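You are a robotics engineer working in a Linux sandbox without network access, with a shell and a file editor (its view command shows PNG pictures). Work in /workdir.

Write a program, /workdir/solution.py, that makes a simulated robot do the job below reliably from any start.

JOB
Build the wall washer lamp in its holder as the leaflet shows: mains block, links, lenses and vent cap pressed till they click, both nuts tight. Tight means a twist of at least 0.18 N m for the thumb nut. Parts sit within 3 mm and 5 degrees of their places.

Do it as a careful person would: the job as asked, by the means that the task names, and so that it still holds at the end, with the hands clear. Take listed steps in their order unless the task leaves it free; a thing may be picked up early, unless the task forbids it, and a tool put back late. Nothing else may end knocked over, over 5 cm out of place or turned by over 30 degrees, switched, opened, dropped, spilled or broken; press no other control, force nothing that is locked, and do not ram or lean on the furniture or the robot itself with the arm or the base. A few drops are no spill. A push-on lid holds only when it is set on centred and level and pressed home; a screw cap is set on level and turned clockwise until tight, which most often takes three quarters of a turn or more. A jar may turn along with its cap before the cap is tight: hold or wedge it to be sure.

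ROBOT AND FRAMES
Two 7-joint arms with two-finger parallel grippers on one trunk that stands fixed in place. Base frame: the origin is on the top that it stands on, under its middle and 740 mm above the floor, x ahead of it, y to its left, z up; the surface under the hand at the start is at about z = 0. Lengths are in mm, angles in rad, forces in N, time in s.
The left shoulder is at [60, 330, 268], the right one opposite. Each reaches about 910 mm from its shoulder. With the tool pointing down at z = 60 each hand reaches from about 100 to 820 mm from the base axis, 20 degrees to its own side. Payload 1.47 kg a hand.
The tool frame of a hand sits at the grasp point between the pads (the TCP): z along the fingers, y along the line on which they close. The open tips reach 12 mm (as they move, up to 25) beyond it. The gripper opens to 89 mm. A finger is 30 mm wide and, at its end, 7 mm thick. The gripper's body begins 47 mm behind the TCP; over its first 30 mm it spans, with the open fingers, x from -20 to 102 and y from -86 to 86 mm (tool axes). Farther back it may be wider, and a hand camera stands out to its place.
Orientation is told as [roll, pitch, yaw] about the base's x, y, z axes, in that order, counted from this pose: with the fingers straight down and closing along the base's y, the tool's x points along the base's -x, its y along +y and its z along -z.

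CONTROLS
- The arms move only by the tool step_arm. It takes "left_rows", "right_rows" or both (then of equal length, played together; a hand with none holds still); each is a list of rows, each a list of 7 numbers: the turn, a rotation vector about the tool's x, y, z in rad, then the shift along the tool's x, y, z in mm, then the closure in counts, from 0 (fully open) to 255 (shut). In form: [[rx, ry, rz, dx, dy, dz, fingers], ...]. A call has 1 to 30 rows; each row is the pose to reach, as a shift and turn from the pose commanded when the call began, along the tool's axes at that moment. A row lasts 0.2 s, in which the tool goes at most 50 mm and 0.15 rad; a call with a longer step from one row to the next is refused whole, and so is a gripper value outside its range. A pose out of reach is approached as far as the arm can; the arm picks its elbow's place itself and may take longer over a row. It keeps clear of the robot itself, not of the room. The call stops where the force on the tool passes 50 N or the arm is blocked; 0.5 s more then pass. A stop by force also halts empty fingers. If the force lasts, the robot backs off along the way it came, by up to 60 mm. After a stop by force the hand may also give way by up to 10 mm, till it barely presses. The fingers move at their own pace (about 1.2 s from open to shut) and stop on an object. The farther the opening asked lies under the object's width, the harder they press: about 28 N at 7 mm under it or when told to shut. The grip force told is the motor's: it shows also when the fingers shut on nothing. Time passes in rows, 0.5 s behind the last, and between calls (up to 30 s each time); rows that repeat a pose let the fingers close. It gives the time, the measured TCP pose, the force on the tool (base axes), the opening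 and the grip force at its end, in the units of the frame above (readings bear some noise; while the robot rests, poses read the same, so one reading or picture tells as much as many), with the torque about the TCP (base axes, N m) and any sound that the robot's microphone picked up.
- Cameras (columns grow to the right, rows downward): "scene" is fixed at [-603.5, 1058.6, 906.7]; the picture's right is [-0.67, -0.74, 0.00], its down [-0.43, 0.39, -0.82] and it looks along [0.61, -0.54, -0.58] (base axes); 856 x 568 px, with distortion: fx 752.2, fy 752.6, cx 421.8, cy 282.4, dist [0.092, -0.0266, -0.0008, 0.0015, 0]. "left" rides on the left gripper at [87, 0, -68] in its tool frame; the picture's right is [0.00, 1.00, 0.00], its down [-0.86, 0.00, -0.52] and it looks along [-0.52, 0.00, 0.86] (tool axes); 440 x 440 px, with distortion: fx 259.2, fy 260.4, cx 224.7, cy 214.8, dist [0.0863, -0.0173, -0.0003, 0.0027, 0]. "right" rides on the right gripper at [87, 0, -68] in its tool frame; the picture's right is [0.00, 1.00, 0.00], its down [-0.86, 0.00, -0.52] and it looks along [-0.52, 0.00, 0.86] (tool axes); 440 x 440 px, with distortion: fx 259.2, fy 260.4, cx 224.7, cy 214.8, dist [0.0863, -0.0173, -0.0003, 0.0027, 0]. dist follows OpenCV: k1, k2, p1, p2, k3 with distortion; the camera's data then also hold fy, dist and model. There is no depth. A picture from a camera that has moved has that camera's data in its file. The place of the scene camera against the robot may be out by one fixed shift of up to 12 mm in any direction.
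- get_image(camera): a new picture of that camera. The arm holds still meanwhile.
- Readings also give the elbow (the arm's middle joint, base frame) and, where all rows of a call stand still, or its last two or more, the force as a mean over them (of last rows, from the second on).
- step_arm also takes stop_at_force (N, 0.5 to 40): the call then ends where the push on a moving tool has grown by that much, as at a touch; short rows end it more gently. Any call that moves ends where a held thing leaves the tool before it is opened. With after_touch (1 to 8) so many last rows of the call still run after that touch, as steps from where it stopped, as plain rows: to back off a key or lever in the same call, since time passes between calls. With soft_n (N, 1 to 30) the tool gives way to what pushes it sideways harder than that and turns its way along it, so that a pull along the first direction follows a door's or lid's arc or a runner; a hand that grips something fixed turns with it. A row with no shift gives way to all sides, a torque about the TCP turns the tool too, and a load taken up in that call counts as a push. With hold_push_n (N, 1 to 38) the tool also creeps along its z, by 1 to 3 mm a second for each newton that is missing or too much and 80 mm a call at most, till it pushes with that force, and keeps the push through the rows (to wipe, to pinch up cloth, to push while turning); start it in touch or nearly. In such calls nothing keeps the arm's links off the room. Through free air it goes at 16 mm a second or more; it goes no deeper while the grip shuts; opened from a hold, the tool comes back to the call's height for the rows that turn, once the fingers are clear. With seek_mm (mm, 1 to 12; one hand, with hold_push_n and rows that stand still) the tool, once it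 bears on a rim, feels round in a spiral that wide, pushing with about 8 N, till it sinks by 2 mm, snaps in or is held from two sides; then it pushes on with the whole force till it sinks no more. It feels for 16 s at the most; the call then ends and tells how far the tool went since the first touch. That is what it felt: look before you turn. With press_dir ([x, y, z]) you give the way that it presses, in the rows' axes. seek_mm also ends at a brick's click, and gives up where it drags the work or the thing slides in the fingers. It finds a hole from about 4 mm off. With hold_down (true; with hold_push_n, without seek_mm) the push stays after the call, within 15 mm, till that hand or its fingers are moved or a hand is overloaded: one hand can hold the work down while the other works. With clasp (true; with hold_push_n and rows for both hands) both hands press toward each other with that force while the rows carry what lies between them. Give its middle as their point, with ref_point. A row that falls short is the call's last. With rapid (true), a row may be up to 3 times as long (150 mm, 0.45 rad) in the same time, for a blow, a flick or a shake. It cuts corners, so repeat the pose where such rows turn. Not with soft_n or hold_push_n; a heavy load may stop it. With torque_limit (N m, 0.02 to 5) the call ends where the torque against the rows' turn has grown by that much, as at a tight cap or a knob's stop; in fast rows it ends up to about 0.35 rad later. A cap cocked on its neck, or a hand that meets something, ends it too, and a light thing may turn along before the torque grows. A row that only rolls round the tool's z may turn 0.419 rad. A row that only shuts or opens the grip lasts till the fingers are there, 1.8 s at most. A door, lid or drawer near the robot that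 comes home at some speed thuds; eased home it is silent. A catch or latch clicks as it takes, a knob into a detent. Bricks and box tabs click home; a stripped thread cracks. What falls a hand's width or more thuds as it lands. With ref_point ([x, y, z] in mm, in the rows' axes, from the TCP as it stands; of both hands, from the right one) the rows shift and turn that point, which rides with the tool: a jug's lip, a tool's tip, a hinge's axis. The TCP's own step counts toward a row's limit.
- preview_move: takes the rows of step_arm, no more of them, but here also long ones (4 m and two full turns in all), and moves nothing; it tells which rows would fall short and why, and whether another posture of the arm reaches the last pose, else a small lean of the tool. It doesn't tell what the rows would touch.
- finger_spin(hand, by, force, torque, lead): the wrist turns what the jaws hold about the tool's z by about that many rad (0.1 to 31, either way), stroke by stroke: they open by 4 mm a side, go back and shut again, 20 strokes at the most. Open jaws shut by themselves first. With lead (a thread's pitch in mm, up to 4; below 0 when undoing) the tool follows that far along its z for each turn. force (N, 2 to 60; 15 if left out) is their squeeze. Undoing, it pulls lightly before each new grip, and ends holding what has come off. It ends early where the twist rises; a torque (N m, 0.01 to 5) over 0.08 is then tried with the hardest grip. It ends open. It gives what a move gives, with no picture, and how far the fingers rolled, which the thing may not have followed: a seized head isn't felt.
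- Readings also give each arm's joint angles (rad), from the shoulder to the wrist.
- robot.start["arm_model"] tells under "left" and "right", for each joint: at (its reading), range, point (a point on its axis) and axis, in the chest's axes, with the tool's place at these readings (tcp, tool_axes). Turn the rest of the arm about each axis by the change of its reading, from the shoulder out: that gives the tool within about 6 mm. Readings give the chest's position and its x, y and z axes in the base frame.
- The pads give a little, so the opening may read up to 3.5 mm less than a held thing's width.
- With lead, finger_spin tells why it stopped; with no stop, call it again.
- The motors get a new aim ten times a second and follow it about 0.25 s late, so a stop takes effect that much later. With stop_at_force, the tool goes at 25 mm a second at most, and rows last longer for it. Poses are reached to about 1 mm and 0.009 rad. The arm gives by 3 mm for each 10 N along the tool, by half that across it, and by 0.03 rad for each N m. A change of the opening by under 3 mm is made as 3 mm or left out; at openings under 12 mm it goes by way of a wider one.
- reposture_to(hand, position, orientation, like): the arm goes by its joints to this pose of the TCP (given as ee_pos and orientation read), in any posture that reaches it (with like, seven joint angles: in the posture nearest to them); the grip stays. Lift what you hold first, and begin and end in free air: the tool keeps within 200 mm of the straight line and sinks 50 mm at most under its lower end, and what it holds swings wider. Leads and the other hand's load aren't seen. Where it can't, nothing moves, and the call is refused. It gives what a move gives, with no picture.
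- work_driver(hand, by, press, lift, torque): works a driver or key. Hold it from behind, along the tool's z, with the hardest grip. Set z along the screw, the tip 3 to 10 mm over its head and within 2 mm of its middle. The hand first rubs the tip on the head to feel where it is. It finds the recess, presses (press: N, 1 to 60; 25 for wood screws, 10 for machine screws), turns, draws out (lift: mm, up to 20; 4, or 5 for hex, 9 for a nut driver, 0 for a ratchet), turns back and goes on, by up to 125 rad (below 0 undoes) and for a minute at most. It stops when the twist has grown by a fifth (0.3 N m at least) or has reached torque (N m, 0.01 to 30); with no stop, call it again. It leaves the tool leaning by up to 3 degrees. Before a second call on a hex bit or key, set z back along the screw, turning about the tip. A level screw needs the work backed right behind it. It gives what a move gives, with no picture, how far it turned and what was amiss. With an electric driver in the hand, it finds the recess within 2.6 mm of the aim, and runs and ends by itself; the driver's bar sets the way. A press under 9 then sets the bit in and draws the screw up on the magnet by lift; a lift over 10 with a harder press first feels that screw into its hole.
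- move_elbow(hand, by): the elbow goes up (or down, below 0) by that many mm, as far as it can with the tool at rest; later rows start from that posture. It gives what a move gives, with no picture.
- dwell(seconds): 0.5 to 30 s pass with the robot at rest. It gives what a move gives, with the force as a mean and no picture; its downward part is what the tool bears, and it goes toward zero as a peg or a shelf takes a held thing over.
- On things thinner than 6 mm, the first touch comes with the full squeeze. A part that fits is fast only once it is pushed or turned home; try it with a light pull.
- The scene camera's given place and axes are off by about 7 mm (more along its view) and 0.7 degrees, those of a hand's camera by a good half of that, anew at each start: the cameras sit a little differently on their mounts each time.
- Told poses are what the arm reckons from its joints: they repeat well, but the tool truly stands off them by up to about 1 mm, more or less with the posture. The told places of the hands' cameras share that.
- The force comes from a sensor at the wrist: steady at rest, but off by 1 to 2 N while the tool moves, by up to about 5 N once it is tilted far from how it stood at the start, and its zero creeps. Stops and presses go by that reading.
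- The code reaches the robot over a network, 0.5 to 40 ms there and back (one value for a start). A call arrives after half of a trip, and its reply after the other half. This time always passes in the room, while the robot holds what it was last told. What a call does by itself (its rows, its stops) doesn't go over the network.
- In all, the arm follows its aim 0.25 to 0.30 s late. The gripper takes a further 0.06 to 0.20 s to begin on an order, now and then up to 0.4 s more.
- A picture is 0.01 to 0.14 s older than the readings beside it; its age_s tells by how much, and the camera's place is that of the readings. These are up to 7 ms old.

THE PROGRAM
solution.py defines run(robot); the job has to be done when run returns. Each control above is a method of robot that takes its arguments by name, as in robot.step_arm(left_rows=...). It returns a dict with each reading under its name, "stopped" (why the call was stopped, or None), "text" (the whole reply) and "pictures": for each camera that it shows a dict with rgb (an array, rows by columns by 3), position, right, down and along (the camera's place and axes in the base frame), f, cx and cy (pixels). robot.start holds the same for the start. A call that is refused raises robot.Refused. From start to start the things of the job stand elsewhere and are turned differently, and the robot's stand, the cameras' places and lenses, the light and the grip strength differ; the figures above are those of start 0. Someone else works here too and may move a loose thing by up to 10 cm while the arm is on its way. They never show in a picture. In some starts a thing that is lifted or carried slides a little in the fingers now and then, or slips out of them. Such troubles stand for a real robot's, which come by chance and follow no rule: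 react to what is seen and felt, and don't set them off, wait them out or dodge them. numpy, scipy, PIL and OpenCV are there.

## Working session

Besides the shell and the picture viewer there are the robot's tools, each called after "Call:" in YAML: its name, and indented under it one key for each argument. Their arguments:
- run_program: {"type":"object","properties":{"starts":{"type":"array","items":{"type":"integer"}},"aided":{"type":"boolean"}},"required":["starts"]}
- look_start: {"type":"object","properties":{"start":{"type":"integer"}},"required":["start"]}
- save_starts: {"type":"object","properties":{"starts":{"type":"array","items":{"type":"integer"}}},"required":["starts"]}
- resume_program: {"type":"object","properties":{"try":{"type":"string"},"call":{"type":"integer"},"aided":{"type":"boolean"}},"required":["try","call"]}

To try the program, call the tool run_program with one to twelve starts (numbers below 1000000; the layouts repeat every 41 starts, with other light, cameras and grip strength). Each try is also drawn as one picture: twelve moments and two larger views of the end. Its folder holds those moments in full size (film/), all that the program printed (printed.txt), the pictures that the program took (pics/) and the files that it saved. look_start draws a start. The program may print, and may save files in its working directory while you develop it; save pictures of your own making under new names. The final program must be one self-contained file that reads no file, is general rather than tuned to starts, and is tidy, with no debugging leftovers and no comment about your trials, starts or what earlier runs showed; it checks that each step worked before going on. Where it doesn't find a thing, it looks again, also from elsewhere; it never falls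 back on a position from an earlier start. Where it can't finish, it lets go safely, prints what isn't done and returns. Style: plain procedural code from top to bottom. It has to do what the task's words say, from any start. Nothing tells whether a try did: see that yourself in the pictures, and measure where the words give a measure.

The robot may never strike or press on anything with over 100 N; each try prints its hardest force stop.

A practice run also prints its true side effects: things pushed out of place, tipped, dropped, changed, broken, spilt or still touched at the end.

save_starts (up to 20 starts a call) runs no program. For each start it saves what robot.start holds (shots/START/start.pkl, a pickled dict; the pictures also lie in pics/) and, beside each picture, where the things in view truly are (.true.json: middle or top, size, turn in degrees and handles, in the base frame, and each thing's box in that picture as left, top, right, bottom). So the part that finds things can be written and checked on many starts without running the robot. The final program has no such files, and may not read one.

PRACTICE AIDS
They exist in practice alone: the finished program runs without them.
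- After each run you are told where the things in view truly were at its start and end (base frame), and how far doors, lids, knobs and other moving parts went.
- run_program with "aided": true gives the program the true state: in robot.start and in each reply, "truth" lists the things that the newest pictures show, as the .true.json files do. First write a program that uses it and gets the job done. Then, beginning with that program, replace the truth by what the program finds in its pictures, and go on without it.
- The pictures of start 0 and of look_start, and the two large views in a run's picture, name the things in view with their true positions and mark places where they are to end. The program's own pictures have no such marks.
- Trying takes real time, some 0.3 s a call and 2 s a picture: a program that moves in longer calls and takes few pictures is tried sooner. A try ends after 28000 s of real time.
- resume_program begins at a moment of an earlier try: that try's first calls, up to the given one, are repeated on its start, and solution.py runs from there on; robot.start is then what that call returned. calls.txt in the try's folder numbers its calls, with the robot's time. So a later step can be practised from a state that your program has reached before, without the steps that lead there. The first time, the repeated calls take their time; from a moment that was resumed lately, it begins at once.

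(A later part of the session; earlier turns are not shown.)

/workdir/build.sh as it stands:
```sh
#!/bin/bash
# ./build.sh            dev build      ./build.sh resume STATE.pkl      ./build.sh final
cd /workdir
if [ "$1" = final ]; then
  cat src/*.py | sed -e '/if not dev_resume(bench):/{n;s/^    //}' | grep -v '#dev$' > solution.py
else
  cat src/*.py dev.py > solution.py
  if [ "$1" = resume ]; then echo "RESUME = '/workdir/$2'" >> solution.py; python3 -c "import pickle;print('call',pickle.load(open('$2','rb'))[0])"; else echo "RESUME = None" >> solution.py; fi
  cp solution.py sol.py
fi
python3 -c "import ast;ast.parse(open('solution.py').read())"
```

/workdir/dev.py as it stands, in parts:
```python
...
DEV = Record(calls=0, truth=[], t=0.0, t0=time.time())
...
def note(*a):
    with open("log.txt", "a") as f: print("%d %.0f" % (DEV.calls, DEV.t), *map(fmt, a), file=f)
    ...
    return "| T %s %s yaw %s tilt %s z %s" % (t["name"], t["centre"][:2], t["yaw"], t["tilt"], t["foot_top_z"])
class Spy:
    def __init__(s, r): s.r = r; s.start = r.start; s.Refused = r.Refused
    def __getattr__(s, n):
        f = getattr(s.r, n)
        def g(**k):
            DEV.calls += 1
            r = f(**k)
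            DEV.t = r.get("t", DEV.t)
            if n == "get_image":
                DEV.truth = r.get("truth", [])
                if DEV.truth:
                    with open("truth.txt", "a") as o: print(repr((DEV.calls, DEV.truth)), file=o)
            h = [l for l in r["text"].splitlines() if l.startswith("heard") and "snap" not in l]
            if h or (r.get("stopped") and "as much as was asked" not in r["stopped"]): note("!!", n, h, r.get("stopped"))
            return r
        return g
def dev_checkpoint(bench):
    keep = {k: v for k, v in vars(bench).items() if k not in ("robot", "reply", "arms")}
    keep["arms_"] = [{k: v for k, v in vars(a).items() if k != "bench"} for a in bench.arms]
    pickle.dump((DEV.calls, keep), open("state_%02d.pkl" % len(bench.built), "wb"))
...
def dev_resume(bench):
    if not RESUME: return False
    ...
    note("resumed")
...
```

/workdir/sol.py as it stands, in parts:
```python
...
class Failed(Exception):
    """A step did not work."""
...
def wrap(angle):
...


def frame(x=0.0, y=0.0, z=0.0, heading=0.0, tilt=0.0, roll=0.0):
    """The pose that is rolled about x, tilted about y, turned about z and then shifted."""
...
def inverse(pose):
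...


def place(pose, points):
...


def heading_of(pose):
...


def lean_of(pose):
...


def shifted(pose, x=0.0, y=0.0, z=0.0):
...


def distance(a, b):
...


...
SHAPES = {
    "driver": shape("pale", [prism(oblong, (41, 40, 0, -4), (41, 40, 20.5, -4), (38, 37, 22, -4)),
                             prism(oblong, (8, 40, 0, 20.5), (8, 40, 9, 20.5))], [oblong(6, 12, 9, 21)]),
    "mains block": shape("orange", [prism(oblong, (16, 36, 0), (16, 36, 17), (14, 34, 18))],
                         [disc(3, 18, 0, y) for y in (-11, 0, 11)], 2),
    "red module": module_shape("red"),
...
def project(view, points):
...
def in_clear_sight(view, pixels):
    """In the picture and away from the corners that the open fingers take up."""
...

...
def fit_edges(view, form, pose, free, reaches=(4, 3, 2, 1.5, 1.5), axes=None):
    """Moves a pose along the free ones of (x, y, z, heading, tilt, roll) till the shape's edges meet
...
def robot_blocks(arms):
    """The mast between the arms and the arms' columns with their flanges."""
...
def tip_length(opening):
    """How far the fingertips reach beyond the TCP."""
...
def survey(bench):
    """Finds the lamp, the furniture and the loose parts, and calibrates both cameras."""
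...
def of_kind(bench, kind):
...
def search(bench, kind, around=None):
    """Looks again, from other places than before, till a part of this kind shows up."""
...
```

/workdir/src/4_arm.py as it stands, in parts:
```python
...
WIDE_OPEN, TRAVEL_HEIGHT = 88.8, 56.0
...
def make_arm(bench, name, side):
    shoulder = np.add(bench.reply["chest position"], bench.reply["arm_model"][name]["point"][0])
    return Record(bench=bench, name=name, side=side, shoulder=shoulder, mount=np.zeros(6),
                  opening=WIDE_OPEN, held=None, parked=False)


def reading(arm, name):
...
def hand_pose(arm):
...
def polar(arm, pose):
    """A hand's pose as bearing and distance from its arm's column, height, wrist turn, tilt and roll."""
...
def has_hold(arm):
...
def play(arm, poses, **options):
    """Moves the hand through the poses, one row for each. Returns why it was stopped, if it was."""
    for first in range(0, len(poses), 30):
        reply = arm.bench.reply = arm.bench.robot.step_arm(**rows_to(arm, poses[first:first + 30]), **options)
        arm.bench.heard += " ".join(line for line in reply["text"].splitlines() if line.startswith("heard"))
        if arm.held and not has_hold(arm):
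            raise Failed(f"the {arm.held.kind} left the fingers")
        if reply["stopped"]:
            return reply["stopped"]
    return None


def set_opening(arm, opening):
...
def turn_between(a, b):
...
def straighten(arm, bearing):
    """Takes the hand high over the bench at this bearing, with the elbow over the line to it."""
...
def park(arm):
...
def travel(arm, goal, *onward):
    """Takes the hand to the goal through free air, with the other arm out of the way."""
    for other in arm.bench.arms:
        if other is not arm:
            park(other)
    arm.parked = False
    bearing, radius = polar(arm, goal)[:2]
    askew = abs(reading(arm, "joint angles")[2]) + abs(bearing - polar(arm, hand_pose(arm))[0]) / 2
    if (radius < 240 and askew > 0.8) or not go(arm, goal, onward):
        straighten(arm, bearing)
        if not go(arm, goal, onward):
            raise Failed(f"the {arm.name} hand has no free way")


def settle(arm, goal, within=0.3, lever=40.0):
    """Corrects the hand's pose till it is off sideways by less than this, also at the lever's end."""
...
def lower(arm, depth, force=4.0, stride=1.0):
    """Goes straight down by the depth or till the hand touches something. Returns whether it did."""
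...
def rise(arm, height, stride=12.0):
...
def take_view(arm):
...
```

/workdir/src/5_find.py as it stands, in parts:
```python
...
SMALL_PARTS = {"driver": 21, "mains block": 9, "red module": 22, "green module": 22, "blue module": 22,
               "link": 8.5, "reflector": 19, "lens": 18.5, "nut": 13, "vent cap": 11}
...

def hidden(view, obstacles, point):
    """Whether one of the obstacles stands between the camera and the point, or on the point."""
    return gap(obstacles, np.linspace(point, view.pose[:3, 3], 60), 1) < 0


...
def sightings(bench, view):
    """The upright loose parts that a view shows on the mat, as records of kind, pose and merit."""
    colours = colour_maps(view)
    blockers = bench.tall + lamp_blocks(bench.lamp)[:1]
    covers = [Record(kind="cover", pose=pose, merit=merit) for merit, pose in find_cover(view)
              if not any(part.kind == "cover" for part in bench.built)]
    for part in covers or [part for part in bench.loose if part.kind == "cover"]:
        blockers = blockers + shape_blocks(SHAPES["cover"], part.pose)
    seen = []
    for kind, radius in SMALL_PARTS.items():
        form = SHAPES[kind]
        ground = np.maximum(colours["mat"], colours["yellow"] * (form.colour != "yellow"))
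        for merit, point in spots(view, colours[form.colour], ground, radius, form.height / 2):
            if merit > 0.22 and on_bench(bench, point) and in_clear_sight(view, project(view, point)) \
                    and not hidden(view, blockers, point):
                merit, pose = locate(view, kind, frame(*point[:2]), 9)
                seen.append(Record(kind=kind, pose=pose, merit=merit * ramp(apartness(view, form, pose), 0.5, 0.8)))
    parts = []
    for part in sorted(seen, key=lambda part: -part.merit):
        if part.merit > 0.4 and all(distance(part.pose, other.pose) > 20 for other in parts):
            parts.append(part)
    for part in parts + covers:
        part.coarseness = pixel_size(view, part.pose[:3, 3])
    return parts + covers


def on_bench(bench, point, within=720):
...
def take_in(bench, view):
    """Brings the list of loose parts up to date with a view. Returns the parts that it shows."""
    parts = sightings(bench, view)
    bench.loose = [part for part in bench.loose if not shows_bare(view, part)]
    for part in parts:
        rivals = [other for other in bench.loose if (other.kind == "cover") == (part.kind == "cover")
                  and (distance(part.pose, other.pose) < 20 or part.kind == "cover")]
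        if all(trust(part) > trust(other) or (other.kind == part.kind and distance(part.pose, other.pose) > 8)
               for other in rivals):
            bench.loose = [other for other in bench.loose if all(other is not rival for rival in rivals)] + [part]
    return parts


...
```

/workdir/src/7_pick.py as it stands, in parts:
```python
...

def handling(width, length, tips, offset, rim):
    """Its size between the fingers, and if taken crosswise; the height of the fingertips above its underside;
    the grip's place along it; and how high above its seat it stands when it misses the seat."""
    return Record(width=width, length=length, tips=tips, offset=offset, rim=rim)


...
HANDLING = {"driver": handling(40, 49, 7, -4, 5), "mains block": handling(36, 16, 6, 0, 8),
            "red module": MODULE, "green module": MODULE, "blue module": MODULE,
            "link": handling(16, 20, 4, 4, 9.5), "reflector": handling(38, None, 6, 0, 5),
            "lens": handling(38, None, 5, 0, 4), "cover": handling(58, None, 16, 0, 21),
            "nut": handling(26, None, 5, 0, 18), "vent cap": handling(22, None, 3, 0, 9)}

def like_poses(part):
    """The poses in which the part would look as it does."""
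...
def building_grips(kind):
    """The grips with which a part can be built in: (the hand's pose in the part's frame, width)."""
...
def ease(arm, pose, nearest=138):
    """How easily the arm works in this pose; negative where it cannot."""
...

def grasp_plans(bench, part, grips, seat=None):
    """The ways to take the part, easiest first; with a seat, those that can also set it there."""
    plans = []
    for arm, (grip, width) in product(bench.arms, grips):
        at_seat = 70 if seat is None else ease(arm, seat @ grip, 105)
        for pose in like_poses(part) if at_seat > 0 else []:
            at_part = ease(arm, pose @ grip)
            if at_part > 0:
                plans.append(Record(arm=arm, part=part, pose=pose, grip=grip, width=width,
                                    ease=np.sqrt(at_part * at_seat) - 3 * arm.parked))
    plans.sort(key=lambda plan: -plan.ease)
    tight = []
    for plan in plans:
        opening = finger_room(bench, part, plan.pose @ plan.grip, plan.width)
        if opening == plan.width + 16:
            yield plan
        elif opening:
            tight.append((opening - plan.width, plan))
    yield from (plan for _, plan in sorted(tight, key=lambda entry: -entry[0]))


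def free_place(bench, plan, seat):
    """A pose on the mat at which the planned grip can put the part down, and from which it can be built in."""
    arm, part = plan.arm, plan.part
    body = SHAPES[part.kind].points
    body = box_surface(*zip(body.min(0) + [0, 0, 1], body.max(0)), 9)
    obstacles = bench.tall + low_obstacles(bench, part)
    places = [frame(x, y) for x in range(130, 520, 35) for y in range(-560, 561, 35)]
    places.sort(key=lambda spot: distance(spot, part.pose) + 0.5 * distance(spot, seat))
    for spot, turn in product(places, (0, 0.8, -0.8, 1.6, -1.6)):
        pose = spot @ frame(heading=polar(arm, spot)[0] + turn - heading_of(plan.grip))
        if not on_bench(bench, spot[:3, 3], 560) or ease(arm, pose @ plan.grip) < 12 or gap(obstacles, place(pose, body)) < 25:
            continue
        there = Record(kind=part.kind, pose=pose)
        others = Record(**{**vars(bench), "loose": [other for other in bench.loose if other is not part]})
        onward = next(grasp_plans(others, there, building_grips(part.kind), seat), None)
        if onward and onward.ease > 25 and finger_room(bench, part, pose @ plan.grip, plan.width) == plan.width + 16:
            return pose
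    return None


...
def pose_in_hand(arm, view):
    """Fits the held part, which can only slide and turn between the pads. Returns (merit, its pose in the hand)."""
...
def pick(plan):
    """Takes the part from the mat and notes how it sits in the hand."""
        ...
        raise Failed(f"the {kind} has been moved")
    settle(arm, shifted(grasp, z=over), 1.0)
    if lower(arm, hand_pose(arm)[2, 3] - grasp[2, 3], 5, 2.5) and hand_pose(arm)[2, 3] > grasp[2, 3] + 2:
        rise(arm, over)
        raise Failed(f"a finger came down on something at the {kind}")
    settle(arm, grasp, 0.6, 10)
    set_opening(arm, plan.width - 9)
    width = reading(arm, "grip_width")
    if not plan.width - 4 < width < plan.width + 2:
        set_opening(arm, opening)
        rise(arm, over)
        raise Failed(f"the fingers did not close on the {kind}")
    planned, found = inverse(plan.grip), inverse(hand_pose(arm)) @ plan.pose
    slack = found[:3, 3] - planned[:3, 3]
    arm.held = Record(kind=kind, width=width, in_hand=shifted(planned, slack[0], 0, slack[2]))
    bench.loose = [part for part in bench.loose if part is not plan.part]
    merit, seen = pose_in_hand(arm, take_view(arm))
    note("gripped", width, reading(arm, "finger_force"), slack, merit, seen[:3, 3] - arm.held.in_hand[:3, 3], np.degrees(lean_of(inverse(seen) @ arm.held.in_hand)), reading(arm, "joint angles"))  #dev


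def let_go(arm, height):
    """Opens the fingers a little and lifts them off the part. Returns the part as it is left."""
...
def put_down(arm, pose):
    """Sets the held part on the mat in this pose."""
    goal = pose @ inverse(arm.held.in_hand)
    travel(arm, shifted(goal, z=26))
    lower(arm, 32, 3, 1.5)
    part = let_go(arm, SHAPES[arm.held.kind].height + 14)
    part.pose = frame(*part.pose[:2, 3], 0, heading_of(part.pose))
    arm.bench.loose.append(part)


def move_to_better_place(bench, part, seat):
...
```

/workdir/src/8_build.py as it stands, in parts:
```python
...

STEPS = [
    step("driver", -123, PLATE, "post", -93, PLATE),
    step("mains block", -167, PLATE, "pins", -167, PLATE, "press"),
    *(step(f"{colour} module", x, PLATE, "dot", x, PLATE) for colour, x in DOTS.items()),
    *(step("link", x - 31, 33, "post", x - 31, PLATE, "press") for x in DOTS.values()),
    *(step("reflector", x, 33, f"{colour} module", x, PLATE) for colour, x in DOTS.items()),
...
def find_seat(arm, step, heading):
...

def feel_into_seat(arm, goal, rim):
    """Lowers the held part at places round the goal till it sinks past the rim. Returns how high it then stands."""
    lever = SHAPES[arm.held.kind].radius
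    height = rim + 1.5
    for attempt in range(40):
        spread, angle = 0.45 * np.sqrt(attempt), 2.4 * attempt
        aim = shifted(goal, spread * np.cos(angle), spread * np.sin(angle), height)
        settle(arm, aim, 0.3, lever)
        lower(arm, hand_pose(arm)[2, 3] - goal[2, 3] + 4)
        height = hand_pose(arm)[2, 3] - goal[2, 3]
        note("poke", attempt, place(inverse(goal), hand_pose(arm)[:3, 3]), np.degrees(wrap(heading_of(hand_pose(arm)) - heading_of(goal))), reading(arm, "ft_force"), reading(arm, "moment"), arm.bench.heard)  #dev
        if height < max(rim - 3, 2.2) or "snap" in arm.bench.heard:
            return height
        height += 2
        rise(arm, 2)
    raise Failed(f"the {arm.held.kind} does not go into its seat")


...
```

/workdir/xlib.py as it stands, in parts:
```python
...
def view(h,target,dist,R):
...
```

Call:
resume_program:
  try: "017_start3"
  call: 332
  aided: true

```text
start 3: the program ran to its end; ended at 1421 s after 439 calls; force stops 0; side effects: none; picture: runs/018_start3/film.png
truly, at the start (base frame, mm): led driver middle [407.0, 311.0, 11.0], turned -146.0 degrees; led module middle [348.0, 237.0, 7.0], turned -173.0 degrees; reflector middle [357.0, -439.0, 10.0], turned -105.0 degrees; led module middle [417.0, 535.0, 7.0], turned -40.0 degrees; reflector middle [261.0, -241.0, 10.0], turned -129.0 degrees; led module middle [205.0, 341.0, 7.0], turned -128.0 degrees; reflector middle [115.0, -102.0, 10.0], turned 149.0 degrees; lamp cover middle [427.0, -19.0, 26.0], turned -89.0 degrees; mains block middle [162.0, 167.0, 9.0], turned -76.0 degrees; collimator lens middle [485.0, -317.0, 8.0], turned -3.0 degrees; bridge link middle [294.0, 394.0, 7.0], turned -170.0 degrees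; collimator lens middle [404.0, -338.0, 8.0], turned 129.0 degrees; bridge link middle [494.0, 323.0, 7.0], turned -144.0 degrees; collimator lens middle [195.0, -251.0, 8.0], turned 83.0 degrees; thumb nut middle [396.0, -234.0, 9.0], turned 6.0 degrees; vent cap middle [433.0, -417.0, 8.0], turned -172.0 degrees
truly, at the end (base frame, mm): lamp cover middle [286.0, 5.0, 49.0], turned -90.0 degrees; collimator lens middle [285.0, -42.0, 57.0], turned 85.0 degrees; collimator lens middle [286.0, 21.0, 57.0], turned -142.0 degrees; collimator lens middle [285.0, -105.0, 57.0], turned 14.0 degrees; thumb nut middle [284.0, -147.0, 75.0], turned 138.0 degrees; thumb nut middle [285.0, 149.0, 75.0], turned 50.0 degrees; vent cap middle [286.0, 91.0, 74.0], turned -61.0 degrees; finned lamp base middle [285.0, 1.0, 44.0], turned -90.0 degrees; leaflet middle [604.0, 32.0, 133.0], turned -88.0 degrees
```

```bash
cd /workdir && cut -c1-260 runs/018_start3/log.txt | grep -v "^[0-9]* [0-9]* \(pregrasp\|hover\|checkpoint\|seated\)" | sed -e 's/\[[^]]*\] \[[^]]*\] *$//' | head -120
```

```text
332 0 resumed
332 0 relay left [ 83.57 443.37] [165. 525.] 29.79 20
332 0 straighten left [ 0.28  0.04  0.71  2.43 -0.05  0.69 -0.53]
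340 515 looked link [ 83.57 443.37] (([ 83.95 443.29] 31.47 0.99)) | T bridge link [84.0, 443.0] yaw 32.0 tilt 0 z [0.0, 14.0]
348 524 gripped 19.90 22.60 [ 0.25 -0.14  0.16] 0.88 [-2.17 -0.   -2.3 ] 1.28 [-1.72 -0.35 -0.    3.06  0.25  0.93  0.2 ]
355 536 == plan link left [164.01 525.3 ] 25
356 536 preview [ -0.98 404.    88.    -0.59   0.     0.  ] left hand would fall short: row 15, 16, 17 (row 15: joint 7 at its end (1 is at the shoulder); short by 17.0 mm and 1.71 rad; another posture of the arm reaches the last pose)
357 536 preview [ -0.98 404.    88.    -0.59   0.     0.  ] left hand would fall short: row 15, 16, 17 (row 15: joint 7 at its end (1 is at the shoulder); short by 18.0 mm and 1.728 rad; another posture of the arm reaches the last pose)
358 536 preview [ -0.98 404.    88.    -0.59   0.     0.  ] left hand would fall short: row 15, 16, 17 (row 15: joint 7 at its end (1 is at the shoulder); short by 17.0 mm and 1.728 rad; another posture of the arm reaches the last pose)
358 536 straighten left [-1.5  -0.11  0.17  2.72  0.33  1.01  0.31]
366 547 gauge post 0.94 [-1.1   0.13  0.  ] 
366 547 straighten left [ 1.    0.02 -0.02  2.46 -0.01  0.66 -0.58]
373 556 looked link [164.01 525.3 ] (([164.04 525.9 ] 17.82 0.95)) | T bridge link [164.0, 525.0] yaw 18.0 tilt 0 z [0.0, 14.0]
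382 565 gripped 16.00 22.10 [-0.09 -0.32  0.25] 0.69 [-1.61  0.   -0.96] 4.94 [-0.94 -0.38 -0.2   3.11 -0.18  0.4  -0.65]
390 581 poke 0 [0.22 0.27 1.91] -0.11 
391 584 press 12 
392 587 press 20 [285.4 -77.4  62.5] [-0.1  0.   0.5] heard: snap
395 590 check [-0.47  0.01  0.  ] 0.96 0.86 | T bridge link [285.0, -73.0] yaw -90.0 tilt 0 z [33.0, 47.0]
395 590 == plan reflector left [ 261.18 -237.92] 41
398 592 gauge red module 0.68 [-0.75  1.07  0.  ] 
401 594 looked reflector [ 261.18 -237.92] (([ 261.65 -240.57] 0.00 0.56)) | T reflector [261.0, -241.0] yaw -129.0 tilt 0 z [0.0, 20.0]
408 602 gripped 37.80 23.20 [ 0.34  0.42 -0.51] 0.63 [-0.1   0.    1.14] 4.51 [ 0.77  0.8   0.58  1.61 -0.53  0.9   0.38]
422 622 poke 0 [ 0.41  0.85 -0.1 ] 0.00 
425 625 check [ 0.78 -0.03  0.  ] 0.79 0.58 | T reflector [286.0, 19.0] yaw -152.0 tilt 0 z [33.0, 53.0]
425 625 == plan reflector right [ 114.65 -101.34] 34
430 635 gauge green module 0.75 [-0.08  1.13  0.  ] 
433 637 looked reflector [ 114.65 -101.34] (([ 114.18 -101.82] 0.00 0.80)) | T reflector [115.0, -102.0] yaw 149.0 tilt 0 z [0.0, 20.0]
440 645 gripped 37.40 27.70 [ 0.    0.24 -0.21] 0.51 [-1.54  0.   -0.43] 5.61 [ 1.21 -0.34  0.19  3.08  0.14  0.4   0.07]
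451 660 poke 0 [-0.27  0.47  0.  ] -0.53 
454 662 check [-0.82 -1.17  0.  ] 0.91 0.58 | T reflector [285.0, -42.0] yaw 169.0 tilt 0 z [33.0, 53.0]
454 662 == plan reflector right [ 357.2  -434.12] 67
457 664 gauge blue module 0.70 [-0.57  1.28  0.  ] 
460 668 looked reflector [ 357.2  -434.12] (([ 357.63 -438.4 ] 0.00 0.51)) | T reflector [357.0, -439.0] yaw -105.0 tilt 0 z [0.0, 20.0]
467 676 gripped 37.40 23.50 [-0.1   0.05 -0.31] 0.65 [-2.25  0.   -1.55] 3.01 [ 0.04 -0.05 -0.41  2.79 -0.07  0.41  0.1 ]
475 691 poke 0 [-0.46 -0.08 -0.  ] 0.15 
478 693 check [ 0.75 -0.73  0.  ] 0.80 0.66 | T reflector [285.0, -105.0] yaw 7.0 tilt 0 z [33.0, 53.0]
478 693 == plan lens right [ 402.98 -335.13] 68
481 695 gauge reflector 0.70 [-0.51  0.54  0.  ] 
484 698 looked lens [ 402.98 -335.13] (([ 403.86 -338.21] 0.00 1.00)) | T collimator lens [404.0, -338.0] yaw 129.0 tilt 0 z [0.0, 16.0]
494 709 gripped 37.80 22.60 [ 0.08  0.39 -0.31] 0.74 [-2.94  0.   -3.08] 3.76 [ 0.16  0.02 -0.18  2.71  0.01  0.4  -0.03]
502 722 poke 0 [0.49 0.09 1.4 ] -0.02 
503 725 press 12 
504 728 press 20 [286.2  20.4  79.5] [-0.3  0.2 -0.4] heard: snap
507 730 check [-0.6  -0.48  0.  ] 1.00 1.00 | T collimator lens [287.0, 21.0] yaw -142.0 tilt 0 z [49.0, 65.0]
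507 730 == plan lens right [ 484.42 -314.62] 68
510 732 gauge reflector 0.79 [-0.28  0.65  0.  ] 
513 736 looked lens [ 484.42 -314.62] (([ 485.19 -316.97] 0.00 1.00)) | T collimator lens [485.0, -317.0] yaw -3.0 tilt 0 z [0.0, 16.0]
521 745 gripped 37.80 27.80 [ 0.29  0.49 -0.41] 0.79 [-2.43 -0.   -2.02] 2.52 [ 0.15  0.23 -0.11  2.42  0.05  0.5  -0.01]
530 759 poke 0 [0.02 0.09 1.2 ] -0.08 
531 762 press 12 
532 765 press 20 [284.8 -42.1  79.1] [-0.3 -0.1  0. ] heard: snap
535 767 check [-0.68 -0.74  0.  ] 0.99 0.99 | T collimator lens [286.0, -42.0] yaw 85.0 tilt 0 z [49.0, 65.0]
535 767 relay right [ 195.45 -250.94] [ 270. -245.] 29.79 38
538 770 looked lens [ 195.45 -250.94] (([ 194.36 -249.36] 0.00 1.00)) | T collimator lens [195.0, -251.0] yaw 83.0 tilt 0 z [0.0, 16.0]
545 779 gripped 37.40 27.70 [0.24 0.42 0.51] 0.89 [-1.4   0.   -1.24] 0.43 [ 0.24 -0.15  0.26  2.88  0.1   0.93  0.02]
552 792 == plan lens left [ 269.78 -245.74] 42
555 796 straighten right [-0.57 -0.61 -0.42  2.24 -0.24  1.48  0.25]
561 805 gauge reflector 0.77 [0.98 0.27 0.  ] 
564 808 looked lens [ 269.78 -245.74] (([ 269.68 -245.93] 0.00 1.00)) | T collimator lens [270.0, -246.0] yaw 37.0 tilt 0 z [0.0, 16.0]
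572 816 gripped 37.80 22.30 [-0.34  0.55 -0.01] 0.90 [-0.97  0.   -0.79] 1.07 [ 0.76  0.82  0.59  1.58 -0.54  0.9   0.36]
584 831 poke 0 [-0.11 -0.33  1.3 ] -0.11 
585 834 press 12 
586 837 press 20 
592 846 touch [ 0.07 -0.34  1.1 ]
593 849 tip press 20 [ 0.37 -0.64 -0.2 ] [-0.5  1.   1.2] heard: snap
596 852 check [-0.28  0.03  0.  ] 0.88 0.88 | T collimator lens [286.0, -106.0] yaw 14.0 tilt 0 z [49.0, 65.0]
596 852 == plan cover left [426.95 -21.32] 65
599 855 gauge stud 0.97 [-0.34  0.99  0.  ] | T finned lamp base [286.0, 1.0] yaw -90.0 tilt 0 z [6.0, 82.0]
602 858 gauge stud 0.97 [-0.21  0.26  0.  ] 
605 860 looked cover [426.95 -21.32] (([427.37 -23.56] -88.71 0.82)) | T lamp cover [427.0, -19.0] yaw -89.0 tilt 0 z [0.0, 51.0]
612 869 gripped 58.10 24.20 [ 0.2  -0.23  0.24] 0.51 [0.01 0.   1.22] 0.10 [ 0.12  0.54  0.67  2.06 -0.51  0.72 -0.43]
624 891 poke 0 [0.2  0.85 0.1 ] 0.09 
627 894 check [0.17 0.78 0.  ] 0.85 0.73 | T lamp cover [286.0, 5.0] yaw -90.0 tilt 0 z [24.0, 75.0]
627 894 == plan nut right [ 395.91 -230.68] 65
632 906 gauge stud 0.71 [-0.11 -1.56  0.  ] | T finned lamp base [286.0, 1.0] yaw -90.0 tilt 0 z [6.0, 82.0]
635 909 looked nut [ 395.91 -230.68] (([ 395.7  -234.04] 0.00 0.59)) | T thumb nut [396.0, -234.0] yaw 6.0 tilt 0 z [0.0, 18.0]
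642 920 gripped 25.40 27.70 [ 0.04 -0.17  0.1 ] 0.75 [-2.83 -0.   -3.1 ] 0.25 [-0.44  0.05  0.7   2.69 -0.08  0.42 -0.06]
651 934 poke 0 [-0.08  0.64  7.7 ] -0.36 
652 998 spin [285.5 148.9 100.2] None : [[1.0, 0.0, 0.0], [0.0, 1.0, 0.0], [0.0, 0.0, 1.0]]
fingers rolled: 18.85
strokes: 7 | T thumb nut [286.0, 150.0] yaw 72.0 tilt 0 z [97.0, 115.0]
653 1060 spin [284.6 148.8  97.5] None : [[1.0, 0.0, 0.0], [0.0, 1.0, 0.0], [0.0, 0.0, 1.0]]
fingers rolled: 15.708
strokes: 6 | T thumb nut [286.0, 150.0] yaw 72.0 tilt 0 z [97.0, 115.0]
654 1094 !! finger_spin () the twist at the wrist rose to the torque asked for
654 1094 spin [284.4 148.3  97.6] the twist at the wrist rose to the torque asked for : [[1.0, 0.0, 0.0], [0.0, 1.0, 0.0], [0.0, 0.0, 1.0]]
fingers rolled: 3.578
strokes: 4
stopped: the twist at the wrist rose to the torque asked for | T thumb nut [286.0, 150.0] yaw 72.0 tilt 0 z [97.0, 115.0]
657 1097 check [-0.22 -1.05  0.  ] 0.79 0.94 | T thumb nut [285.0, 149.0] yaw 50.0 tilt 0 z [66.0, 84.0]
657 1097 relay right [ 163.04 -402.65] [ 270. -280.] 29.79 26
657 1097 straighten right [ 0.68  0.32  0.49  1.95 -0.19  0.9   0.17]
664 1105 looked nut [ 163.04 -402.65] (([ 161.49 -406.64] 0.00 0.78)) | T thumb nut [161.0, -408.0] yaw -69.0 tilt 0 z [0.0, 18.0]
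674 1118 gripped 25.70 27.20 [-0.51 -0.29  0.36] 0.82 [1.82 0.   1.7 ] 0.36 [-0.69 -0.26 -0.02  2.98  0.04  0.93  0.04]
681 1131 == plan nut left [ 269.32 -280.61] 33
687 1141 gauge stud 0.92 [0.78 0.42 0.  ] | T finned lamp base [285.0, 1.0] yaw -90.0 tilt 0 z [6.0, 82.0]
690 1144 looked nut [ 269.32 -280.61] (([ 270.12 -280.8 ] 0.00 0.64)) | T thumb nut [270.0, -281.0] yaw -10.0 tilt 0 z [0.0, 18.0]
697 1157 gripped 26.10 27.20 [-0.33 -0.1  -0.2 ] 0.91 [-1.31  0.   -0.92] 0.19 [ 0.8   0.95  0.64  1.38 -0.61  1.    0.39]
708 1170 poke 0 [ 0.5   0.43 15.4 ] 0.29 
715 1178 poke 1 [-0.1   0.33 15.2 ] 0.23 
722 1185 poke 2 [-0.    0.23 15.3 ] -0.23 
729 1192 poke 3 [-0.7   0.84 14.9 ] -0.23 
730 1256 spin [ 285.2 -147.5  107.8] None : [[1.0, 0.0, 0.0], [0.0, 1.0, 0.0], [0.0, 0.0, 1.0]]
fingers rolled: 18.675
strokes: 7 | T thumb nut [285.0, -149.0] yaw -33.0 tilt 1 z [96.0, 115.0]
731 1319 spin [ 283.9 -147.6  104.5] None : [[1.0, 0.0, 0.0], [0.0, 1.0, 0.0], [0.0, 0.0, 1.0]]
fingers rolled: 15.708
strokes: 6 | T thumb nut [285.0, -149.0] yaw -33.0 tilt 1 z [96.0, 115.0]
732 1372 !! finger_spin () the twist at the wrist rose to the torque asked for
732 1372 spin [ 283.6 -148.1  103.4] the twist at the wrist rose to the torque asked for : [[1.0, 0.0, 0.0], [0.0, 1.0, 0.0], [0.0, 0.0, 1.0]]
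fingers rolled: 6.72
strokes: 6
stopped: the twist at the wrist rose to the torque asked for | T thumb nut [285.0, -149.0] yaw -33.0 tilt 1 z [96.0, 115.0]
735 1374 check [-1.75 -1.74  0.  ] 0.79 0.91 | T thumb nut [284.0, -147.0] yaw 138.0 tilt 0 z [66.0, 84.0]
735 1374 == plan vent cap right [ 430.87 -417.24] 65
736 1374 preview [  1.15 320.   330.     0.     0.     0.  ] left hand would fall short: row 12, 13, 14 (row 12: the arm would meet the robot's body; short by 22.0 mm and 1.71 rad; another posture of the arm reaches the last pose)
737 1374 preview [  1.15 320.   330.     0.     0.     0.  ] left hand would fall short: row 12, 13, 14 (row 12: the arm would meet the robot's body; short by 20.0 mm and 1.658 rad; another posture of the arm reaches the last pose)
738 1374 preview [  1.15 320.   330.     0.     0.     0.  ] left hand would fall short: row 12, 13, 14 (row 12: the arm would meet the robot's body; short by 22.0 mm and 1.71 rad; another posture of the arm reaches the last pose)
738 1374 straighten left [ 0.54  0.35  0.66  1.93 -0.29  0.95 -0.82]
745 1386 gauge spigot 0.75 [-0.03 -0.86  0.  ] | T finned lamp base [285.0, 1.0] yaw -90.0 tilt 0 z [6.0, 82.0]
```

```bash
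cd /workdir && tail -12 runs/018_start3/log.txt | cut -c1-220; python3 - <<'E'
import cv2
im=cv2.imread('runs/018_start3/film.png'); print(im.shape); cv2.imwrite('v/m.png',im[600:])
E
```

```text
738 1374 preview [  1.15 320.   330.     0.     0.     0.  ] left hand would fall short: row 12, 13, 14 (row 12: the arm would meet the robot's body; short by 22.0 mm and 1.71 rad; another posture of the arm reaches the 
738 1374 straighten left [ 0.54  0.35  0.66  1.93 -0.29  0.95 -0.82]
745 1386 gauge spigot 0.75 [-0.03 -0.86  0.  ] | T finned lamp base [285.0, 1.0] yaw -90.0 tilt 0 z [6.0, 82.0]
748 1390 looked vent cap [ 430.87 -417.24] (([ 432.28 -416.92] 0.00 0.92)) | T vent cap [433.0, -417.0] yaw -172.0 tilt 0 z [0.0, 16.0]
752 1393 pregrasp [0.05 0.46] 1.00 38 25.28
756 1399 gripped 21.80 22.70 [-0.47 -0.29 -0.29] 0.78 [ 0.   -0.    0.13] 1.16 [-0.39  0.13  0.16  2.57 -0.05  0.45  0.2 ]
760 1406 hover 0.61 [ 3.19 -0.    2.08] 4.28 [ 0.29  0.24  0.82  2.15 -0.23  0.84 -0.3 ] | T vent cap [286.0, 92.0] yaw -61.0 tilt 0 z [97.0, 113.0]
767 1416 poke 0 [0.01 0.19 1.6 ] -0.36 [-0.5 -0.1  0.8] [ 0.   -0.09 -0.02] 
768 1418 press 12 [284.9  90.8  94.3] [-0.5 -1.4 -0.7] heard: snap
768 1418 seated [-0.29  0.19  0.6 ]
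771 1421 check [ 1.01 -0.61  0.  ] 1.00 1.00 | T vent cap [286.0, 91.0] yaw -61.0 tilt 0 z [66.0, 82.0]
771 1421 end real 654
(1000, 1280, 3)
```

View /workdir/v/m.png

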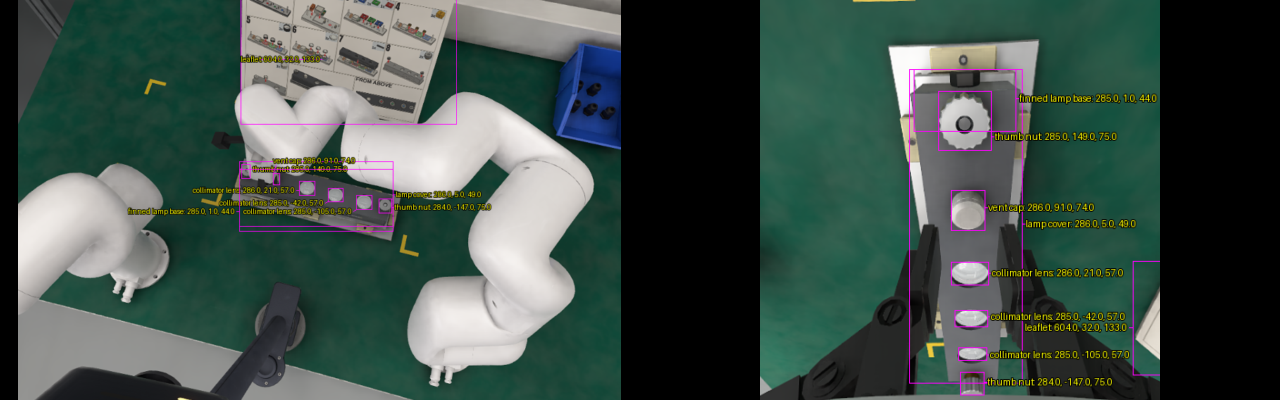

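```bash
cd /workdir
python3 - <<'E'
def sub(f,a,b):
    s=open(f).read(); assert s.count(a)==1,(f,a,s.count(a)); open(f,'w').write(s.replace(a,b))
sub('src/4_arm.py','''        if arm.held and not has_hold(arm):
            raise Failed(f"the {arm.held.kind} left the fingers")
''','''        if arm.held and not has_hold(arm):
            kind, arm.held, arm.bench.lost = arm.held.kind, None, hand_pose(arm)
            note("DROP", kind, hand_pose(arm)[:3, 3], reading(arm, "grip_width"), reply["stopped"])  #dev
            raise Failed(f"the {kind} left the fingers")
''')
sub('src/5_find.py','''            if merit > 0.22 and on_bench(bench, point) and in_clear_sight(view, project(view, point)) \\
                    and not hidden(view, blockers, point):''','''            if merit > 0.22 and on_bench(bench, point) and in_clear_sight(view, project(view, point)) \\
                    and slant(view, point) < 0.96 and not hidden(view, blockers, point):''')
sub('src/5_find.py','''def hidden(''','''def slant(view, point):
    """How far the line of sight to the point is from upright."""
    x, y, z = view.pose[:3, 3] - point
    return np.arctan2(np.hypot(x, y), z)


def overlap(part, other):
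    """Whether two sightings would take up the same place."""
    if "cover" in (part.kind, other.kind):
        return part.kind == other.kind
    return distance(part.pose, other.pose) < max(SMALL_PARTS[part.kind] + SMALL_PARTS[other.kind] - 4, 20)


def hidden(''')
sub('src/5_find.py','all(distance(part.pose, other.pose) > 20 for other in parts)','not any(overlap(part, other) for other in parts)')
sub('src/5_find.py','''        rivals = [other for other in bench.loose if (other.kind == "cover") == (part.kind == "cover")
                  and (distance(part.pose, other.pose) < 20 or part.kind == "cover")]
''','''        rivals = [other for other in bench.loose if overlap(part, other)]
''')
sub('src/7_pick.py','if not plan.width - 4 < width < plan.width + 2:','if not plan.width - 3 < width < plan.width + 1.5:')
sub('src/7_pick.py','''    arm.held = Record(kind=kind, width=width, in_hand=shifted(planned, slack[0], 0, slack[2]))''',
'''    arm.held = Record(kind=kind, width=width, in_hand=shifted(planned, slack[0], 0, slack[2]), origin=plan.pose)''')
sub('src/7_pick.py','''        for pose in like_poses(part) if at_seat > 0 else []:
            at_part = ease(arm, pose @ grip)
            if at_part > 0:''','''        for pose in like_poses(part) if at_seat > 0 else []:
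            at_part = ease(arm, pose @ grip)
            if at_part > 0 and not ruled_out(arm, pose @ grip):''')
sub('src/7_pick.py','at_seat = 70 if seat is None else ease(arm, seat @ grip, 105)','at_seat = 70 if seat is None else 0 if ruled_out(arm, seat @ grip) else ease(arm, seat @ grip, 105)')
sub('src/7_pick.py','''def grasp_plans(''','''def ruled_out(arm, pose):
    """Whether the arm has already failed to get to much the same pose."""
    return any(distance(pose, other) < 12 and turn_between(pose, other) < 0.2 for other in arm.dead_ends)


def grasp_plans(''')
sub('src/4_arm.py','opening=WIDE_OPEN, held=None, parked=False)','opening=WIDE_OPEN, held=None, parked=False, dead_ends=[])')
sub('src/4_arm.py','''            raise Failed(f"the {arm.name} hand has no free way")''','''            arm.dead_ends += onward
            raise Failed(f"the {arm.name} hand has no free way")''')
sub('src/7_pick.py','''    travel(arm, shifted(goal, z=26))''','''    travel(arm, shifted(goal, z=26), goal)''')
sub('src/7_pick.py','''ease(arm, pose @ plan.grip) < 12 or gap''','''ease(arm, pose @ plan.grip) < 12 or ruled_out(arm, pose @ plan.grip) or gap''')

s=open('src/8_build.py').read()
s=s[:s.index('def feel_into_seat')]+'''def height_over(arm, goal):
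    return hand_pose(arm)[2, 3] - goal[2, 3]


def clicked(bench):
    return bench.heard.rfind("snap") > bench.heard.rfind("pop")


def feel_into_seat(arm, goal):
    """Lowers the held part at places round the goal till it sinks into its seat."""
    kind = arm.held.kind
    how, height = HANDLING[kind], HANDLING[kind].rim
    for attempt in range(30):
        spread, angle = 0.45 * np.sqrt(attempt), 2.4 * attempt
        settle(arm, shifted(goal, spread * np.cos(angle), spread * np.sin(angle), height + 1.5), 0.35, SHAPES[kind].radius)
        for force in (4, 10):
            lower(arm, height_over(arm, goal) + 2 + force / 2, force)
            height = height_over(arm, goal)
            note("poke", attempt, force, place(inverse(goal), hand_pose(arm)[:3, 3]), np.degrees(wrap(heading_of(hand_pose(arm)) - heading_of(goal))), arm.bench.heard)  #dev
            if height < how.entered or clicked(arm.bench):
                return
            if height > how.rim - 0.8:
                break
        rise(arm, 2)
    raise Failed(f"the {kind} does not go into its seat")


def press(arm, forces):
    """Presses down with each force in turn till there is a click."""
    for force in forces:
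        if not clicked(arm.bench):
            lower(arm, 0.65 * force + 3, force, 1.0)
            note("press", force, hand_pose(arm)[:3, 3], arm.bench.heard)  #dev


def press_with_fingertips(arm, part):
    top = frame(*place(part.pose, [0, 0, SHAPES[part.kind].height + tip_length(0)]), heading_of(hand_pose(arm)))
    set_opening(arm, 0)
    settle(arm, shifted(top, z=10), 0.5)
    lower(arm, 14, 3)
    press(arm, (24, 32, 40, 40))
    arm.opening = WIDE_OPEN
    rise(arm, 30)


def screw_tight(arm, goal):
    """Spins the nut down its stud, then measures the twist that it holds."""
    bench, held, arm.held = arm.bench, arm.held, None
    for _ in range(6):
        bench.reply = bench.robot.finger_spin(hand=arm.name, by=31, force=20, torque=TIGHTENING, lead=1.25)
        note("spin", height_over(arm, goal), bench.reply["stopped"], bench.reply["text"].split("fingers rolled")[-1].split())  #dev
        if bench.reply["stopped"]:
            break
    set_opening(arm, 0)
    pose, rest = hand_pose(arm), reading(arm, "moment")[2]
    stopped = play(arm, [pose @ frame(heading=-0.006 * k) for k in range(1, 31)], torque_limit=TIGHTENING)
    twist = reading(arm, "moment")[2] - rest
    note("twist", rest, twist, stopped, turn_between(pose, hand_pose(arm)), reading(arm, "grip_width"), reading(arm, "finger_force"))  #dev
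    arm.held = held


def build_in(plan, step):
    arm, bench, form = plan.arm, plan.arm.bench, SHAPES[step.kind]
    if abs(reading(arm, "joint angles")[2]) > 0.9:
        straighten(arm, polar(arm, arm.lamp)[0])
    seat = find_seat(arm, step, heading_of(arm.lamp @ plan.grip))
    pick(plan)
    goal, rim = seat @ inverse(arm.held.in_hand), HANDLING[step.kind].rim
    hover = 72 if step.kind == "cover" else max(32, rim + 12)
    travel(arm, shifted(goal, z=hover), goal)
    settle(arm, shifted(goal, z=hover), 0.8, form.radius)
    merit, seen = pose_in_hand(arm, take_view(arm))
    note("hover", merit, seen[:3, 3] - arm.held.in_hand[:3, 3], np.degrees(lean_of(inverse(seen) @ arm.held.in_hand)), truth_off(hand_pose(arm) @ arm.held.in_hand, step.kind))  #dev
    bench.heard = ""
    lower(arm, hover - rim - 2, 4, 2)
    feel_into_seat(arm, goal)
    if step.fastening == "press":
        press(arm, (12, 20))
    if step.fastening == "screw":
        screw_tight(arm, goal)
    part = let_go(arm, form.height + 20)
    part.pose = seat
    if step.fastening == "press" and not clicked(bench):
        press_with_fingertips(arm, part)
        if not clicked(bench): note("TROUBLE NO CLICK")  #dev
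    bench.built.append(part)
    pose, outline, marks = fit_edges(take_view(arm), form, seat, (0, 1))
    note("check", place(inverse(seat), pose[:3, 3]), outline, marks, truth_off(seat, step.kind))  #dev


def clear_hands(bench):
    """Puts what is still held back where it lay, and lifts the hands."""
    for arm in bench.arms:
        if arm.held:
            put_down(arm, arm.held.origin)


def do_step(bench, step):
    seat = bench.lamp @ step.seat
    wanted = sum(later.kind == step.kind for later in STEPS[len(bench.built):])
    for _ in range(8):
        try:
            clear_hands(bench)
            if not of_kind(bench, step.kind):
                search(bench, step.kind, bench.lost)
            parts = sorted(of_kind(bench, step.kind), key=lambda part: -part.merit)[:wanted]
            plan = next((plan for part in parts for plan in grasp_plans(bench, part, building_grips(step.kind), seat)), None)
            if plan is None:
                move_to_better_place(bench, parts[0], seat)
            else:
                note("== plan", step.kind, plan.arm.name, plan.pose[:2, 3], round(plan.ease))  #dev
                build_in(plan, step)
                return
        except Failed as trouble:
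            note("TROUBLE", trouble)  #dev
            if "to be seen" in str(trouble): raise  #dev
    raise Failed(f"the {step.kind} could not be built in")


def run(robot):
    bench = Record(robot=robot, reply=robot.start, heard="", lamp=None, loose=[], built=[], lost=None, searches=0)
    bench.arms = [make_arm(bench, "left", 1), make_arm(bench, "right", -1)]
    bench.tall = robot_blocks(bench.arms)
    try:
        if not dev_resume(bench):  #dev
            survey(bench)
        for step in STEPS[len(bench.built):]:
            dev_checkpoint(bench)  #dev
            do_step(bench, step)
        for arm in bench.arms:
            park(arm)
    except Failed as trouble:
        print(f"Not finished: {trouble}.")
'''
s=s.replace('STEPS = [','TIGHTENING = 0.27\nSTEPS = [')
open('src/8_build.py','w').write(s)
sub('src/7_pick.py','''def handling(width, length, tips, offset, rim):
    """Its size between the fingers, and if taken crosswise; the height of the fingertips above its underside;
    the grip's place along it; and how high above its seat it stands when it misses the seat."""
    return Record(width=width, length=length, tips=tips, offset=offset, rim=rim)''','''def handling(width, length, tips, offset, rim, entered=2.6):
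    """Its size between the fingers, and if taken crosswise; the height of the fingertips above its underside;
    the grip's place along it; how high above its seat it stands when it misses it, and at most when it has entered."""
    return Record(width=width, length=length, tips=tips, offset=offset, rim=rim, entered=entered)''')
sub('src/7_pick.py','handling(26, None, 5, 0, 18)','handling(26, None, 5, 0, 17.6, 10)')
sub('src/7_pick.py','''np.degrees(lean_of(inverse(seen) @ arm.held.in_hand)), reading(arm, "joint angles"))  #dev''','''np.degrees(lean_of(inverse(seen) @ arm.held.in_hand)), truth_off(hand_pose(arm) @ arm.held.in_hand, kind))  #dev''')
sub('dev.py','class Spy:','''def truth_off(pose, kind):
    key = {"block": "mains"}.get(kind.split()[-1], kind.split()[-1])
    T = [t for t in DEV.truth if key in t["name"]]
    if not T: return ""
    c = place(pose, [-4.5 * (kind == "cover"), 0, SHAPES[kind].height / 2])
    t = min(T, key=lambda t: np.linalg.norm(np.array(t["centre"]) - c))
    d = (np.array(t["centre"]) - c) @ pose[:3, :3]
    turn = np.degrees(wrap(2 * (np.radians(t["yaw"]) - heading_of(pose))) / 2) if SHAPES[kind].turns else 0
    return "| off %s turn %.0f tilt %s%s" % (d.round(1), turn, t["tilt"], " SLIP" if np.linalg.norm(d) > 2.5 or t["tilt"] > 2 else "")
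class Spy:''')
E
cat > summ.py <<'E'
# short summary of runs: python3 summ.py 019
import sys,glob,re
for d in sorted(sum((glob.glob('runs/%s*'%a) for a in sys.argv[1:]),[])):
    try: L=open(d+'/log.txt').read().splitlines()
    except OSError: print(d,'no log'); continue
    n=sum(' check ' in l for l in L); pokes=[]; 
    for l in L:
        w=l.split()
        if len(w)>3 and w[2]=='poke':
            if w[3]=='0' and w[4]=='4': pokes.append(0)
            if pokes: pokes[-1]=int(w[3])
    print('##',d[5:],'built',n,'relays',sum(' relay ' in l for l in L),'pokes',','.join(map(str,pokes)),L[-1])
    last=None;kind=''
    for l in L:
        if '== plan' in l or ' relay ' in l: kind=' '.join(l.split()[3:6])[:26]
        if re.search('TROUBLE|DROP|SLIP|!!|Error|Traceback',l) and 'torque' not in l:
            k=re.sub(r'^\d+ \d+ ','',l)[:60]
            if k!=last: print('  ',re.sub(r' +',' ',l)[:170],'<%s>'%kind)
            last=k
E
./build.sh
```

```text
(no output)
```

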